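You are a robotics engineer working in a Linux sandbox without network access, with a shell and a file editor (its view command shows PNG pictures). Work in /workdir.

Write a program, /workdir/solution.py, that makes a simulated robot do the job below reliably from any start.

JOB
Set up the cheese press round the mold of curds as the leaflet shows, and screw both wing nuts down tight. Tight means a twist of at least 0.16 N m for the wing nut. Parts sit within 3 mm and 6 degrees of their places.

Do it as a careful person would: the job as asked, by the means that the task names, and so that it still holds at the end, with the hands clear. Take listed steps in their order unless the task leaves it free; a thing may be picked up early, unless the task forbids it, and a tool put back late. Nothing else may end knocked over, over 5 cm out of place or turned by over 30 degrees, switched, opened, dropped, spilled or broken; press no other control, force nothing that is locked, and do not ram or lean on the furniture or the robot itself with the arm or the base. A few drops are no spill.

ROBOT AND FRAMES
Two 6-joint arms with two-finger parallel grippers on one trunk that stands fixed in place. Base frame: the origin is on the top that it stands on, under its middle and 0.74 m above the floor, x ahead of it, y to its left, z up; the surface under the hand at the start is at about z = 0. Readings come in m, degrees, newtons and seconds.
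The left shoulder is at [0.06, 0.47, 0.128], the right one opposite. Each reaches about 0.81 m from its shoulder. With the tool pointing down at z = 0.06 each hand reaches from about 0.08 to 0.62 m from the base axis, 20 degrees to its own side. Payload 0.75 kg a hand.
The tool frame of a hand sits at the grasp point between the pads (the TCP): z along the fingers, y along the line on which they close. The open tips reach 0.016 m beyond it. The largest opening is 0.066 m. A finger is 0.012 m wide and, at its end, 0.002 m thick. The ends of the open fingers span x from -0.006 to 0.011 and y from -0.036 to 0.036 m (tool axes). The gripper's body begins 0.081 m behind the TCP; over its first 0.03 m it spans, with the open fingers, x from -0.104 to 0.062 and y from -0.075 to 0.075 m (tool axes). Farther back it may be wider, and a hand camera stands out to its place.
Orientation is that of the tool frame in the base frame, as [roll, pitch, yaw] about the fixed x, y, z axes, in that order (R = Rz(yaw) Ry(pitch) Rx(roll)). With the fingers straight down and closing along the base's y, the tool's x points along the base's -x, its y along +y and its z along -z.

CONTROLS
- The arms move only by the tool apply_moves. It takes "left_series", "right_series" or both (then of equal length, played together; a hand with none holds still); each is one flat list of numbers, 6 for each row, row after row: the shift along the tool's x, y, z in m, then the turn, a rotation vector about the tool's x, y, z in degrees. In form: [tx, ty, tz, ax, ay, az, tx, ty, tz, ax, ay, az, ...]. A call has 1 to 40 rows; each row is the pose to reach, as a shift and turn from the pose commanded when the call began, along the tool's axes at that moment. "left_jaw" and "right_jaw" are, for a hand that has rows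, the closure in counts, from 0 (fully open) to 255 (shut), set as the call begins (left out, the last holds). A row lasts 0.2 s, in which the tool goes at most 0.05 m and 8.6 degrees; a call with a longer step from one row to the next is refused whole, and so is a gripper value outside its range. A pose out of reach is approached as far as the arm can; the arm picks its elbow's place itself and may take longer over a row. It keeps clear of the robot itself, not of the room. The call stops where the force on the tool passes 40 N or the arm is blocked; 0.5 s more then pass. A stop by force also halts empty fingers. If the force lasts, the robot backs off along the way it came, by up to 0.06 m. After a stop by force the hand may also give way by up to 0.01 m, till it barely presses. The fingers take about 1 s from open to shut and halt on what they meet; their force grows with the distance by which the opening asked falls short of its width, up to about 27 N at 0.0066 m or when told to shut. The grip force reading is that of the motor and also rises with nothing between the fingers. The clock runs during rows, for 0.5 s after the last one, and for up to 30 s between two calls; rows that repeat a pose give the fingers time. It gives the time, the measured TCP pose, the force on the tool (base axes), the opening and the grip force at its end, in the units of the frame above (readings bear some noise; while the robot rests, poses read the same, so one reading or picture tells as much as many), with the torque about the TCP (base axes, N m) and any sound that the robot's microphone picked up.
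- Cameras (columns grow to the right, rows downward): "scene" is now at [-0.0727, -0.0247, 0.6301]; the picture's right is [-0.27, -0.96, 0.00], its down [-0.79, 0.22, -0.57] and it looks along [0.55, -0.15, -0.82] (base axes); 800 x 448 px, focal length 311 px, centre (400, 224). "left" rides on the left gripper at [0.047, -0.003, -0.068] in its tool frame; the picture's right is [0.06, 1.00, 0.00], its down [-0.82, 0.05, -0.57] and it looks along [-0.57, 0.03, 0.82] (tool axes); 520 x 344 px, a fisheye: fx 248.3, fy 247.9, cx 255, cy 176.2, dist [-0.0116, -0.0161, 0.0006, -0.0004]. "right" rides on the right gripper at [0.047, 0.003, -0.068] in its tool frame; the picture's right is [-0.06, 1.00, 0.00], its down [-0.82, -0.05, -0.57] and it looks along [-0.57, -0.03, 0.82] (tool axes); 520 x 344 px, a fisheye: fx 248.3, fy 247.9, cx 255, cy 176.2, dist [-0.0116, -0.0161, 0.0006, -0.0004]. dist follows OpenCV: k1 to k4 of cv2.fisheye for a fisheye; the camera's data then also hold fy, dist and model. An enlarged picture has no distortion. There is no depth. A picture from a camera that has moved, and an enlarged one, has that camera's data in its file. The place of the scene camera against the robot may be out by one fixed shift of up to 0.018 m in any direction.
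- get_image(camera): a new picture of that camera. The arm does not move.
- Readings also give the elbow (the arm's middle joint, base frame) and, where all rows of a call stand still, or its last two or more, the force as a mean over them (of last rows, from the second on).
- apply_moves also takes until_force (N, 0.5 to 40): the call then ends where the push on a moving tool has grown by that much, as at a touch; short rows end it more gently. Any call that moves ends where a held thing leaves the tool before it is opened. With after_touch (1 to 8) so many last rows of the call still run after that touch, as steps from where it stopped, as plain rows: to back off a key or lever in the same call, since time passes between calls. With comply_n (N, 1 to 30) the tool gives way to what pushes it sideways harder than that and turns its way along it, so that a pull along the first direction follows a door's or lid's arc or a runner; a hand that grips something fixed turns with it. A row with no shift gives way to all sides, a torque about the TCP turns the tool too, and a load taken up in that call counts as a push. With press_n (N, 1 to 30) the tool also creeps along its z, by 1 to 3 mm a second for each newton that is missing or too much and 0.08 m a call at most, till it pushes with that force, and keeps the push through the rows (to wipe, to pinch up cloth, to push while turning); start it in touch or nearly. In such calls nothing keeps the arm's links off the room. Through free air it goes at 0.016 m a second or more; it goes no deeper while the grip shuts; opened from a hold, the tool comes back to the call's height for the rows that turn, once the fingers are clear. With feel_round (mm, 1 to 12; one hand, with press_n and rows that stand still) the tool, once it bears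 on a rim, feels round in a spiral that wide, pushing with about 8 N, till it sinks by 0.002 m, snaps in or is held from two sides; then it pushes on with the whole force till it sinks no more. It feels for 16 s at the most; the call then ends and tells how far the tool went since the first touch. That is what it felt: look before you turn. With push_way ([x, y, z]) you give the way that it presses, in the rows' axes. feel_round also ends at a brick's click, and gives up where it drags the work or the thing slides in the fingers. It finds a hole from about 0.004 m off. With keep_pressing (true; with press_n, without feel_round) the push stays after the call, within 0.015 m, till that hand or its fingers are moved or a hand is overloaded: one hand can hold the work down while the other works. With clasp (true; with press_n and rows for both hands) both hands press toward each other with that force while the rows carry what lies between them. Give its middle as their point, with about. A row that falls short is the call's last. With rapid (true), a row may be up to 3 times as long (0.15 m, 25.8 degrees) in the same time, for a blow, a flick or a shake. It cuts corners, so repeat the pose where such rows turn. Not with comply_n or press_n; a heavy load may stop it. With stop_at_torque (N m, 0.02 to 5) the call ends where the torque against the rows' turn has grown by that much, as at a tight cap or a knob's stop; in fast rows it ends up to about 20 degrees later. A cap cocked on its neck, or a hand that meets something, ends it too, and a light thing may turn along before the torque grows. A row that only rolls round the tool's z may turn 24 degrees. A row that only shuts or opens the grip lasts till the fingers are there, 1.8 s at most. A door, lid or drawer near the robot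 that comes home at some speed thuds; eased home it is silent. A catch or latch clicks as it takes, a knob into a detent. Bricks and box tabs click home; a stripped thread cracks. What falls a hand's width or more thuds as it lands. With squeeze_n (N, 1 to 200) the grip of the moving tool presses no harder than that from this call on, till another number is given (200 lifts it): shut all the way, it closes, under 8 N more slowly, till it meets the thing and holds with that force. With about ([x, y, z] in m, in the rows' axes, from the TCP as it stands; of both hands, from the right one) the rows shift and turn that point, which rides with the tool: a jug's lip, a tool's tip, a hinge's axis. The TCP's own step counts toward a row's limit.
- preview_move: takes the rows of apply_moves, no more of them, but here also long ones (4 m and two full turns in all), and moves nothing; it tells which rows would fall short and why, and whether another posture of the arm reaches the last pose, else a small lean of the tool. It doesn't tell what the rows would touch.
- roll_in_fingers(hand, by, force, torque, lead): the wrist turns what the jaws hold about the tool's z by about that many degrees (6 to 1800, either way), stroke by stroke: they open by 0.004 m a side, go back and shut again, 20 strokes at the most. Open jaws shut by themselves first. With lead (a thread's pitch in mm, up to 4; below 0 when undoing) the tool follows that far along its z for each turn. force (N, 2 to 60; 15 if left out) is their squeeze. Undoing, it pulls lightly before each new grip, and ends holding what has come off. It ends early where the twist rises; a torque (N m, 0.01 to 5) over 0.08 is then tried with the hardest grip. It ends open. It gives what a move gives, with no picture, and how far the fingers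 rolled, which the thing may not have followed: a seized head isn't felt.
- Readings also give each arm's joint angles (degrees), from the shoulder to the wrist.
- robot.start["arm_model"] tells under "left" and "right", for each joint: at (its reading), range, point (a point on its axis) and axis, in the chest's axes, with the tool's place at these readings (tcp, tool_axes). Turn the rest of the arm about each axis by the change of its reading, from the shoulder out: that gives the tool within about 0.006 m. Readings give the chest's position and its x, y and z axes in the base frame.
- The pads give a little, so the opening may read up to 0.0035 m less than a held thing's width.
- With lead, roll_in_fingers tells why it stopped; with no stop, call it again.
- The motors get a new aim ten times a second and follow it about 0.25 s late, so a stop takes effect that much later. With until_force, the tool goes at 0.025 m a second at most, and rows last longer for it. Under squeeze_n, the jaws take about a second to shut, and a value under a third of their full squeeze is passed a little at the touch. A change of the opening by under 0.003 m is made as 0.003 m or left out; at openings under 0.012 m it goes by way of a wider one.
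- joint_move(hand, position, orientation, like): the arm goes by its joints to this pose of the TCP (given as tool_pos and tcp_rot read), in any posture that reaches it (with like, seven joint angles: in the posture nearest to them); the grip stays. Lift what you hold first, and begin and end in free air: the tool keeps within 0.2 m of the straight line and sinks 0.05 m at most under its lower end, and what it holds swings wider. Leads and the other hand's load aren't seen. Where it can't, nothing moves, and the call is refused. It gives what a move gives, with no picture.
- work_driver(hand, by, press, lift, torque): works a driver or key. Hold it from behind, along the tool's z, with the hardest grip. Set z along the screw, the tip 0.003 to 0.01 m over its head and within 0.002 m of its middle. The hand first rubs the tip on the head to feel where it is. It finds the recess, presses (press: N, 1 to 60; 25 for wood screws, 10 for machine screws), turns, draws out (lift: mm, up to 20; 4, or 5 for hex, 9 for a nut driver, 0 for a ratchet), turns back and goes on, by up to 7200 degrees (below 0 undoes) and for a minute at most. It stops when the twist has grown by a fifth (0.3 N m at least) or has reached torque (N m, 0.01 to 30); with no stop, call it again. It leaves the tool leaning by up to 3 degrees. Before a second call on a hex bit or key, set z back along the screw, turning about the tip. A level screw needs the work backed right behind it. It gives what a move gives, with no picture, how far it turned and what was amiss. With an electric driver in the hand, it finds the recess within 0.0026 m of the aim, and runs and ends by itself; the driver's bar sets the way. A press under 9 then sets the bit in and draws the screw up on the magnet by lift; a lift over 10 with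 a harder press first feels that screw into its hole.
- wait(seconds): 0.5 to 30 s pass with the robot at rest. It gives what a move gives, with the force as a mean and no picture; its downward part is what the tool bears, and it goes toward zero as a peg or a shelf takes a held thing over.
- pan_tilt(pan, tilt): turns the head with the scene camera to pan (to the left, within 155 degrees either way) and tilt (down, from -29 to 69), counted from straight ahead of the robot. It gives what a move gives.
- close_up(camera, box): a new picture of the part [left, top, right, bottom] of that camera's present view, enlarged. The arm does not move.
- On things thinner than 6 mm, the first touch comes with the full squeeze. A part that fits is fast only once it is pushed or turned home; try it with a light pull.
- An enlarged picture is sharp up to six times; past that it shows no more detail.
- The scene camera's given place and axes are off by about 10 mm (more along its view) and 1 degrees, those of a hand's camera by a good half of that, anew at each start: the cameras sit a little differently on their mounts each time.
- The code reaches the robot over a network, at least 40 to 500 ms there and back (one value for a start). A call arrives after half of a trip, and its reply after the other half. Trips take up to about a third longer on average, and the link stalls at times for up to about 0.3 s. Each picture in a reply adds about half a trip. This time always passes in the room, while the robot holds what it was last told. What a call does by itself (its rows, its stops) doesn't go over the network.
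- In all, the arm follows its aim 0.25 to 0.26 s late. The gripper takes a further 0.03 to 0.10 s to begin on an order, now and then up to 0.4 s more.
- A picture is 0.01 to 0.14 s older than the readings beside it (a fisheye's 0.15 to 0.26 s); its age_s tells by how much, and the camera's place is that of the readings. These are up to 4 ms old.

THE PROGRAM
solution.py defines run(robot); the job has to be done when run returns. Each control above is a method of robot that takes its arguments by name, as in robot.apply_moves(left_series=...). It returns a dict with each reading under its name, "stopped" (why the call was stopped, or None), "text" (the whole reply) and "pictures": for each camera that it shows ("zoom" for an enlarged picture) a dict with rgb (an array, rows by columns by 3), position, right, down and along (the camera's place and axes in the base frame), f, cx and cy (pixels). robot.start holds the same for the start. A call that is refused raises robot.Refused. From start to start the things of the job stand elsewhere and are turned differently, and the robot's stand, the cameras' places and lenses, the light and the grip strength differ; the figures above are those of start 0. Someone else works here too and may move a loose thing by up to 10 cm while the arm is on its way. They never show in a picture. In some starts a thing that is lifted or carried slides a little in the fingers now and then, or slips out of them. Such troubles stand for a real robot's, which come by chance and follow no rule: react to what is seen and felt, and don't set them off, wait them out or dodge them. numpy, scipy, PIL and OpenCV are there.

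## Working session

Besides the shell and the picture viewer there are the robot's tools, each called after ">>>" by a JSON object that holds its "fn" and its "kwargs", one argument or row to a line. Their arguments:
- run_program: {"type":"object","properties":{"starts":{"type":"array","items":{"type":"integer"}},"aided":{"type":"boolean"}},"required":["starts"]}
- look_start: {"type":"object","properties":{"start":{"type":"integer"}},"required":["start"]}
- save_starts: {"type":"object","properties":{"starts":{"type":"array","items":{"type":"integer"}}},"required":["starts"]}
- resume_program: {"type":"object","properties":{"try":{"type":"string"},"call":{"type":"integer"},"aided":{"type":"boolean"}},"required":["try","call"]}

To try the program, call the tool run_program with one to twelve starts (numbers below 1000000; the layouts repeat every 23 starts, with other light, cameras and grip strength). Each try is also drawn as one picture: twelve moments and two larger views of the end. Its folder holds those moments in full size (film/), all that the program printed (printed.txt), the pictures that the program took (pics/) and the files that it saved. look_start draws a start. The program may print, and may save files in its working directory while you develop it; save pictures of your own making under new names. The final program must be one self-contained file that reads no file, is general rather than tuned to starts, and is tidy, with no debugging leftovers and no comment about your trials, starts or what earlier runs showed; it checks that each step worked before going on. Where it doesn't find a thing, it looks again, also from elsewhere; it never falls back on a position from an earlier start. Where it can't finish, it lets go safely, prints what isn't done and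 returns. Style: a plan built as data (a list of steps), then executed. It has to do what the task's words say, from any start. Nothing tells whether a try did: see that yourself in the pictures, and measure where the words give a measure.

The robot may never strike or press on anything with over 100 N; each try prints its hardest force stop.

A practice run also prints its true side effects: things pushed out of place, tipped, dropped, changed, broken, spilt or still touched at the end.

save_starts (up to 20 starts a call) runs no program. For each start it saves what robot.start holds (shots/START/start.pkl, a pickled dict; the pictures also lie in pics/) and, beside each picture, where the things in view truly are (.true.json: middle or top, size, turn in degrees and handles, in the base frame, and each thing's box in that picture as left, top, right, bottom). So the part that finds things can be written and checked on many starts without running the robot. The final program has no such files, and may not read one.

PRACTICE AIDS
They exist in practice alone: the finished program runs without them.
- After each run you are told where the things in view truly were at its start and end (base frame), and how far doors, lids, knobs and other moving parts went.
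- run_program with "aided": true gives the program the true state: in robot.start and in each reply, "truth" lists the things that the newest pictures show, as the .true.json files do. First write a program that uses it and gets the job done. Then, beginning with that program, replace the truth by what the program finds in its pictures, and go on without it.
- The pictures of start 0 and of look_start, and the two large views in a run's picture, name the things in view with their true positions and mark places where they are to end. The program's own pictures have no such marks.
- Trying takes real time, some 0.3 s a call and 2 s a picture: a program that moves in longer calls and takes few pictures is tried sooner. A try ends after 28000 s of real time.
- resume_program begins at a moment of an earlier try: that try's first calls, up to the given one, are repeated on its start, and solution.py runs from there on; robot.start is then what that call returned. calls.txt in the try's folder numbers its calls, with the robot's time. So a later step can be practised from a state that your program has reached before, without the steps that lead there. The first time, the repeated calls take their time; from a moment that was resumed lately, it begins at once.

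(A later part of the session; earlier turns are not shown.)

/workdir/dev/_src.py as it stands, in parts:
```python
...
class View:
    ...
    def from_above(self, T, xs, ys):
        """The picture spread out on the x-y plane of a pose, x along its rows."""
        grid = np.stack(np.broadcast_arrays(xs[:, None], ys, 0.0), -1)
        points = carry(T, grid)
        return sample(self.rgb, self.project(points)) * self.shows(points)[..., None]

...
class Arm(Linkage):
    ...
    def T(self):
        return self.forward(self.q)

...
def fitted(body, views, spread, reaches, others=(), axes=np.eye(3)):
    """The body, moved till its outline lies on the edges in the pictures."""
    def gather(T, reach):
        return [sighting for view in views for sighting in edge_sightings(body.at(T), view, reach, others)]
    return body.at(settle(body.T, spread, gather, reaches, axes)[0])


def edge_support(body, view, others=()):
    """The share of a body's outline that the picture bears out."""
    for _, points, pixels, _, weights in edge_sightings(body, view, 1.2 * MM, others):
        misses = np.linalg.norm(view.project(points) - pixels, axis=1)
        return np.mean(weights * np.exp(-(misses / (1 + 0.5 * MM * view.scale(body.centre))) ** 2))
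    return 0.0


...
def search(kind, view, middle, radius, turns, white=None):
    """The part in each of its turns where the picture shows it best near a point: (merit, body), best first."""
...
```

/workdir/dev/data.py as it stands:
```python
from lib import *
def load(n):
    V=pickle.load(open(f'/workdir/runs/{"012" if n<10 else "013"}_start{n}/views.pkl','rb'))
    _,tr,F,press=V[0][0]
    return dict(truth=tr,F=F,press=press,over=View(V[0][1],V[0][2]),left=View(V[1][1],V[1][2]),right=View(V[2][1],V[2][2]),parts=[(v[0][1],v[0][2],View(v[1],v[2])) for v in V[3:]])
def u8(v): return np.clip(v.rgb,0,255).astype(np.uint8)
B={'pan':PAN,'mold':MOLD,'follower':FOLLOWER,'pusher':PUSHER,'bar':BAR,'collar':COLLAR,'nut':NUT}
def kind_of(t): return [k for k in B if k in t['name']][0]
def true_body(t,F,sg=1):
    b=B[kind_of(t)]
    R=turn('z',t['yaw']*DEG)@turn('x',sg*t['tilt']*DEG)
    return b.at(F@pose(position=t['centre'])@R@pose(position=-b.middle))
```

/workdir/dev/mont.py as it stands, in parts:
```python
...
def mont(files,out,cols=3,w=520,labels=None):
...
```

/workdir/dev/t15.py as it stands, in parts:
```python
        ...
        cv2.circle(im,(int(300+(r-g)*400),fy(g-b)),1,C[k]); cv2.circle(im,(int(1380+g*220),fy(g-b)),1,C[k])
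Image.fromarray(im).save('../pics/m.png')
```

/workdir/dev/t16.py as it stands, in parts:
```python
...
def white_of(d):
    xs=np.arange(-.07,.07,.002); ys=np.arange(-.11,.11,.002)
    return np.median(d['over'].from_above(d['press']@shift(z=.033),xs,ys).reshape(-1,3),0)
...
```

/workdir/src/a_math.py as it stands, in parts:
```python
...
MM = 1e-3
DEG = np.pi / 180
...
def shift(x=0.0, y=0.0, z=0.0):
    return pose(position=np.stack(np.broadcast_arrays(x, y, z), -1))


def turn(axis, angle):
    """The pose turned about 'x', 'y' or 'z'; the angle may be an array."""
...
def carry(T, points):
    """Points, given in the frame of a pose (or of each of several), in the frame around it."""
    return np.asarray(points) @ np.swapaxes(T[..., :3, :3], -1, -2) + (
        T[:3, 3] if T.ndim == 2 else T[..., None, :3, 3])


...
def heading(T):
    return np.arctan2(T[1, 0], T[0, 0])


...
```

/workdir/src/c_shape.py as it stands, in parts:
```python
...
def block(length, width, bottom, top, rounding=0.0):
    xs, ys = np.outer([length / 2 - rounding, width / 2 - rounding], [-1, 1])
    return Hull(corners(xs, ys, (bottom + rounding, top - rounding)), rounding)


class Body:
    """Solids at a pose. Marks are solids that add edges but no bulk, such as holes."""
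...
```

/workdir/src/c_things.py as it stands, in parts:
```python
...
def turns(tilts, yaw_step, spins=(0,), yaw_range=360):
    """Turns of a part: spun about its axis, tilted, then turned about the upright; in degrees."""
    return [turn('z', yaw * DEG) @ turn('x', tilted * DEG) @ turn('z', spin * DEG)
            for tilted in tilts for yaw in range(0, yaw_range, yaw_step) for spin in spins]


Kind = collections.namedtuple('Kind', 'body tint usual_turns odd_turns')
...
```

```bash
cat /tmp/a.txt /tmp/b.txt
```

```text
pan 0 1.05*5 0.49(0.53,0.35) 0.43(0.27,0.03)
pan 1 1.07*5 0.49(0.47,0.36) 0.49(0.28,0.02)
pan 2 0.98*6 0.53(0.45,0.36) 0.40(0.28,0.13)
pan 3 1.06*6 0.54(0.55,0.36) 0.49(0.50,0.33)
pan 4 1.10*4 0.55(0.53,0.38) 0.50(0.48,0.35)
pan 5 1.16*6 0.60(0.21,0.27) 0.56(0.21,0.25)
pan 6 1.10*4 0.56(0.49,0.28) 0.48(0.29,0.03)
pan 7 1.08*6 0.47(0.41,0.42) 0.46(0.48,0.47)
pan 8 1.19*3 0.53(0.52,0.36) 0.52(0.28,0.04)
pan 9 1.14*4 0.55(0.43,0.21) 0.51(0.50,0.25)
pan 10 1.09*5 0.54(0.41,0.36) 0.54(0.39,0.33)
pan 11 1.00*7 0.57(0.45,0.38) 0.49(0.21,0.40)
pan 12 1.02*8 0.55(0.55,0.41) 0.53(0.53,0.39)
pan 13 1.17*5 0.50(0.50,0.35) 0.49(0.21,0.18)
pan 14 1.17*7 0.53(0.51,0.28) 0.51(0.53,0.29)
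pan 15 1.09*5 0.73*19 0.55(0.41,0.31)
pan 16 1.04*5 0.52(0.51,0.30) 0.51(0.53,0.31)
pan 17 0.93*0 0.54(0.44,0.29) 0.40(0.21,0.36)
pan 18 1.03*6 0.54(0.46,0.39) 0.50(0.53,0.42)
pan 19 1.11*5 0.54(0.53,0.45) 0.43(0.19,0.25)
0.40028369426727295 s
mold 0 1.06*6 0.69(0.16,0.23) 0.49(0.43,0.28)
mold 1 0.95*7 0.67(0.24,0.28) 0.53(0.21,0.28)
mold 2 1.01*4 0.59(0.16,0.28) 0.58*18
mold 3 1.04*8 0.63(0.19,0.26) 0.38(0.24,0.10)
mold 4 1.02*6 0.67(0.18,0.29) 0.45(0.43,0.33)
mold 5 0.99*1 0.73(0.22,0.24) 0.37(0.25,0.05)
mold 6 1.05*10 0.73(0.18,0.21) 0.46(0.24,0.02)
mold 7 0.93*8 0.64(0.22,0.37) 0.37(0.24,0.11)
mold 8 1.00*6 0.72(0.17,0.18) 0.50(0.17,0.14)
mold 9 1.06*5 0.80(0.20,0.22) 0.55(0.18,0.24)
mold 10 1.12*5 0.65(0.16,0.30) 0.47(0.32,0.28)
mold 11 1.05*11 0.65(0.21,0.36) 0.37(0.24,0.08)
mold 12 1.02*7 0.65(0.21,0.29) 0.41(0.43,0.32)
mold 13 1.06*8 0.72(0.21,0.19) 0.59(0.43,0.30)
mold 14 0.99*5 0.71(0.23,0.27) 0.65(0.22,0.25)
mold 15 1.01*10 0.78(0.20,0.24) 0.35(0.51,0.13)
mold 16 1.07*6 0.67(0.21,0.28) 0.60(0.21,0.25)
mold 17 1.01*4 0.62(0.21,0.34) 0.34(0.23,0.11)
mold 18 1.14*8 0.61(0.19,0.26) 0.50(0.42,0.36)
mold 19 1.09*6 0.64(0.19,0.26) 0.59(0.17,0.25)
0.3454124093055725 s
follower 0 1.21*4 0.39(0.60,-0.14) 0.23(0.11,-0.32)
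follower 1 1.21*3 0.32(0.24,-0.25) 0.32(0.59,-0.07)
follower 2 1.18*5 0.48*20 0.37(0.60,-0.04)
follower 3 1.23*2 0.36(0.60,-0.09) 0.29(0.14,-0.17)
follower 4 1.25*3 0.32(0.60,-0.12) 0.31(0.22,-0.21)
follower 5 1.25*4 0.36(0.59,-0.04) 0.33(0.25,-0.26)
follower 6 1.27*4 0.33(0.60,-0.25) 0.32(0.28,-0.15)
follower 7 1.26*4 0.34(0.60,-0.05) 0.28(0.12,-0.45)
follower 8 1.26*5 0.38(0.60,-0.14) 0.35(0.23,-0.25)
follower 9 1.23*3 0.35(0.24,-0.26) 0.33(0.60,-0.15)
follower 10 1.22*4 0.33(0.59,-0.10) 0.23(0.19,-0.30)
follower 11 1.26*4 0.47*19 0.33(0.60,-0.09)
follower 12 1.20*4 0.39(0.22,-0.17) 0.34(0.59,-0.08)
follower 13 1.29*4 0.35(0.60,-0.14) 0.35(0.22,-0.24)
follower 14 1.25*3 0.33(0.60,-0.14) 0.18(0.24,-0.46)
follower 15 1.29*4 0.33(0.59,-0.13) 0.33(0.21,-0.23)
follower 16 1.27*2 0.39(0.60,-0.17) 0.35(0.22,-0.47)
follower 17 1.27*3 0.36(0.22,-0.17) 0.33(0.58,-0.02)
follower 18 1.20*4 0.37(0.59,-0.17) 0.33(0.21,-0.14)
follower 19 1.23*2 0.31(0.60,-0.04) 0.27(0.24,-0.44)
0.10335317850112916 s
pusher 0 0.79*4 0.56*18 0.36(0.18,-0.33)
pusher 1 0.72*17 0.71*3 0.33(0.22,-0.34)
pusher 2 0.68*13 0.51(0.30,-0.36)
pusher 3 0.69*3 0.41(0.33,-0.10) 0.35(0.30,-0.36)
pusher 4 0.78*6 0.28(0.42,-0.45)
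pusher 5 0.58*10
pusher 6 0.78*6 0.23(0.37,-0.47)
pusher 7 0.81*6 0.62*16
pusher 8 1.00*6 0.43(0.43,-0.46) 0.40(0.13,-0.40)
pusher 9 0.72*8
pusher 10 0.79*6 0.33(0.45,-0.40) 0.22(0.42,-0.46)
pusher 11 0.91*5
pusher 12 1.02*4 0.42*19
pusher 13 1.04*3
pusher 14 1.00*6 0.76(0.43,-0.44)
pusher 15 0.96*4 0.32(0.45,-0.41) 0.31(0.41,-0.46)
pusher 16 0.69*11 0.32(0.24,-0.46)
pusher 17 0.71*8 0.26(0.32,-0.41)
pusher 18 0.81*5
pusher 19 0.60*7 0.40(0.45,-0.14)
0.3959128499031067 s
collar 0 1.04*3 0.85*1 0.68(0.32,-0.47) 0.61(0.60,-0.11)
collar 1 1.17*4 1.06*3 0.60(0.61,-0.03) 0.55(0.20,-0.47)
collar 2 1.12*2 0.68*4 0.61(0.11,-0.51) 0.59(0.12,-0.45)
collar 3 1.25*3 0.80*1 0.66(0.60,-0.03) 0.61(0.41,-0.35)
collar 4 1.18*3 1.12*3 0.64(0.60,-0.06) 0.54(0.33,-0.27)
collar 5 0.98*4 0.96*3 0.51(0.33,-0.34) 0.49(0.38,-0.25)
collar 6 1.16*5 1.14*4 0.64(0.62,-0.11) 0.60(0.33,-0.33)
collar 7 1.22*4 1.14*2 0.59(0.36,-0.09) 0.59(0.30,-0.09)
collar 8 1.25*4 1.15*4 0.67(0.61,-0.10) 0.48(0.61,-0.20)
collar 9 1.25*4 0.86*1 0.67(0.20,-0.40) 0.63(0.62,-0.12)
collar 10 1.22*4 1.17*3 0.62(0.59,-0.04) 0.60(0.39,-0.29)
collar 11 1.11*3 1.03*2 0.67(0.36,-0.13) 0.65(0.61,-0.05)
collar 12 1.06*4 0.64(0.27,-0.44) 0.64(0.22,-0.18) 0.64(0.36,-0.10)
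collar 13 1.26*4 1.21*3 0.64(0.61,-0.10) 0.56(0.31,-0.33)
collar 14 1.24*4 1.13*4 0.62(0.62,-0.11) 0.54(0.22,-0.49)
collar 15 1.19*2 1.14*7 0.54(0.60,-0.07) 0.48(0.35,-0.26)
collar 16 1.20*3 0.60(0.60,-0.13) 0.60(0.31,-0.36) 0.52(0.14,-0.44)
collar 17 1.12*4 0.64(0.35,-0.10) 0.61(0.28,-0.09) 0.60*4
collar 18 1.16*3 0.78(0.29,-0.09) 0.78(0.36,-0.09) 0.68(0.32,-0.27)
collar 19 1.15*2 1.04*4 0.56(0.29,-0.09) 0.54(0.30,-0.24)
0.972648537158966 s
bar 0 1.15*5 0.51(0.53,-0.44) 0.49(0.32,-0.45)
bar 1 1.18*4 0.83(0.46,-0.36) 0.64(0.49,-0.46)
bar 2 1.16*5 0.76(0.43,-0.32) 0.57(0.53,-0.41)
bar 3 1.10*6 0.55(0.51,-0.14) 0.49(0.43,-0.33)
bar 4 1.22*3 0.74(0.45,-0.35) 0.71(0.45,-0.25)
bar 5 1.18*5 0.79(0.49,-0.46) 0.70(0.47,-0.36)
bar 6 1.17*6 0.75(0.47,-0.35) 0.68(0.50,-0.25)
bar 7 1.14*4 0.70(0.49,-0.24) 0.67(0.46,-0.14)
bar 8 1.07*4 0.84(0.46,-0.34) 0.40(0.46,-0.25)
bar 9 1.24*3 0.54(0.47,-0.46) 0.43(0.47,-0.25)
bar 10 1.15*3 0.86(0.43,-0.36) 0.58(0.53,-0.36)
bar 11 1.13*6 0.54(0.51,-0.35) 0.39(0.39,-0.14)
bar 12 1.15*5 0.79(0.45,-0.36) 0.76(0.43,-0.42)
bar 13 1.17*5 0.77(0.50,-0.25) 0.67(0.51,-0.35)
bar 14 1.18*5 0.49(0.48,-0.25) 0.42(0.48,-0.46)
bar 15 1.21*3 0.78(0.45,-0.35) 0.59(0.44,-0.25)
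bar 16 0.96*5 0.64(0.35,-0.47) 0.45(0.32,-0.52)
bar 17 1.18*2 0.56(0.43,-0.14) 0.38(0.45,-0.35)
bar 18 1.16*4 0.48(0.44,-0.35) 0.48(0.44,-0.14)
bar 19 1.16*4 0.53(0.44,-0.35) 0.51(0.34,-0.10)
2.3515637636184694 s
nut 0 0.66*6 0.61(0.61,-0.15) 0.56*5 0.46(0.42,-0.38)
nut 1 0.79*2 0.72*2 0.65(0.62,-0.08) 0.50(0.33,-0.35)
nut 2 0.87*2 0.83*3 0.62(0.61,-0.05) 0.49(0.35,-0.15)
nut 3 0.88*4 0.85*6 0.64(0.61,-0.09) 0.50(0.31,-0.24)
nut 4 0.71*0 0.62*2 0.53(0.61,-0.11) 0.50(0.33,-0.26)
nut 5 0.76*2 0.71*4 0.70(0.62,-0.05) 0.51(0.33,-0.32)
nut 6 0.81*4 0.71*5 0.52(0.33,-0.31) 0.50(0.36,-0.25)
nut 7 0.75*2 0.73*4 0.60(0.62,-0.06) 0.51(0.29,-0.24)
nut 8 0.84*2 0.76*5 0.66(0.61,-0.15) 0.50(0.34,-0.35)
nut 9 0.78*2 0.65*1 0.50(0.37,-0.43) 0.46(0.63,-0.17)
nut 10 0.64*4 0.63*7 0.62(0.60,-0.10) 0.50(0.42,-0.21)
nut 11 0.72*4 0.57*4 0.57(0.61,-0.10) 0.52(0.31,-0.26)
nut 12 0.98*2 0.71*6 0.63(0.61,-0.09) 0.49(0.33,-0.37)
nut 13 0.85*3 0.73*5 0.54(0.61,-0.15) 0.50(0.35,-0.25)
nut 14 0.80*4 0.78*8 0.48(0.34,-0.21) 0.47(0.31,-0.28)
nut 15 0.70*3 0.59(0.60,-0.13) 0.49(0.35,-0.31) 0.45(0.29,-0.31)
nut 16 0.81*6 0.76*3 0.60(0.61,-0.18) 0.50(0.31,-0.34)
nut 17 0.83*4 0.71*1 0.60(0.59,-0.04) 0.46(0.29,-0.31)
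nut 18 0.81*4 0.78*6 0.63(0.60,-0.18) 0.49(0.32,-0.25)
nut 19 0.78*1 0.61(0.59,-0.03) 0.48(0.33,-0.16) 0.38*10
2.393925738334656 s
```

```bash
cd /workdir/dev; cat > t17.py <<'E'
from data import *
from t16 import white_of
BOARD=Body([block(0.33,0.28,0,0.01)])
kind=Kind(BOARD,'blue',turns([0],2,yaw_range=180),[])
ims=[]
for n in range(20):
    d=load(n)
    for side,v in ((1,d['left']),(-1,d['right'])):
        t0=time.time()
        m,b=search(kind,v,np.array([.34,.3*side,.005]),0.13,[turn('z',a*DEG) for a in range(-20,21,2)],white_of(d))[0]
        f=fitted(b,[v],[.005,.005,.002,.003,.003,.03],np.array([5,3,2,1])*MM)
        t=[t for t in d['truth'] if 'board' in t['name'] and t['centre'][1]*side>0][0]
        print(n,side,round(m,2),(f.centre-carry(d['F'],t['centre']))*1e3,round(heading(f.T)/DEG-t['yaw']-90-heading(d['F'])/DEG,1),round(edge_support(f,v),2),t['size'] if n==0 else '',round(time.time()-t0,1))
        if side<0 and n in(0,1,3,7,14,16): ims.append(np.clip(v.from_above(f.T@shift(z=.01),np.arange(-.18,-.03,.0005),np.arange(-.15,.15,.0005)),0,255).astype(np.uint8))
mont(ims,'../pics/m.png',3,600)
E
python3 t17.py
```

```text
0 1 0.93 [ 1.12  0.94 -2.51] 0.3 0.63 [0.28, 0.33, 0.01] 0.3
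0 -1 1.07 [ 1.12 -0.61 -5.77] -0.3 0.69 [0.28, 0.33, 0.018] 0.2
1 1 1.09 [ 1.33  0.93 -2.27] 0.4 0.77  0.2
1 -1 1.07 [ 1.19 -0.76 -5.77] -0.2 0.84  0.2
2 1 0.87 [ 1.23  0.95 -2.37] -0.3 0.7  0.2
2 -1 1.06 [ 0.62 -0.75 -5.63] -0.1 0.78  0.2
3 1 0.93 [ 0.95  0.5  -2.02] 0.0 0.64  0.2
3 -1 1.07 [ 1.01 -0.4  -5.95] -0.0 0.79  0.2
4 1 1.0 [ 1.68  0.59 -2.03] 0.0 0.76  0.2
4 -1 1.15 [ 0.75 -0.56 -5.42] -0.0 0.89  0.3
5 1 1.07 [ 1.26  0.25 -2.59] 0.3 0.72  0.3
5 -1 1.12 [ 1.14 -0.67 -5.54] 0.3 0.86  0.3
6 1 0.93 [ 1.69  1.25 -3.27] 0.3 0.66  0.3
6 -1 1.06 [ 0.95 -1.5  -5.77] 0.3 0.85  0.3
7 1 1.09 [ 1.8   1.55 -2.36] -0.0 0.86  0.3
7 -1 1.06 [ 0.7  -0.28 -5.38] -0.0 0.81  0.2
8 1 1.0 [-1.39  0.21 -1.91] 0.4 0.61  0.2
8 -1 1.15 [ 1.26 -0.88 -6.07] 0.3 0.86  0.2
9 1 0.98 [ 0.1  0.6 -1.9] -0.4 0.72  0.2
9 -1 1.13 [ 1.15 -0.92 -6.15] -0.0 0.87  0.2
10 1 0.98 [ 1.33  0.37 -2.45] -0.5 0.72  0.2
10 -1 1.11 [ 0.77 -0.61 -5.73] -0.2 0.86  0.2
11 1 1.06 [ 0.63  0.49 -1.7 ] 0.1 0.65  0.2
11 -1 1.05 [ 0.85 -0.64 -5.69] -0.0 0.79  0.2
12 1 0.93 [ 1.28  1.   -2.15] 0.3 0.71  0.2
12 -1 1.13 [ 0.48 -0.52 -5.53] -0.1 0.81  0.2
13 1 1.12 [ 0.65  0.5  -1.83] -0.0 0.8  0.3
13 -1 1.15 [ 4.84 -0.95 -5.9 ] -0.0 0.69  0.2
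14 1 1.13 [ 1.04  0.78 -1.93] -0.3 0.84  0.3
14 -1 1.11 [ 1.15 -0.91 -5.88] 0.0 0.86  0.3
15 1 0.93 [ 0.21  2.04 -0.56] 0.2 0.73  0.3
15 -1 1.13 [-3.26 -0.63 -4.33] -0.1 0.8  0.2
16 1 1.05 [ 0.63  0.17 -2.81] -0.1 0.73  0.3
16 -1 1.16 [ 0.74 -0.76 -5.33] -0.0 0.87  0.3
17 1 0.96 [ 1.11  1.51 -2.24] -0.5 0.84  0.2
17 -1 1.1 [ 0.87 -0.45 -5.77] -0.0 0.85  0.3
18 1 0.91 [ 1.8   0.64 -2.72] 0.4 0.66  0.3
18 -1 1.11 [ 0.56 -0.56 -5.77] 0.1 0.79  0.3
19 1 0.94 [ 1.11  0.43 -2.01] 0.5 0.65  0.3
19 -1 1.13 [ 0.79 -0.41 -5.46] -0.2 0.86  0.3
```

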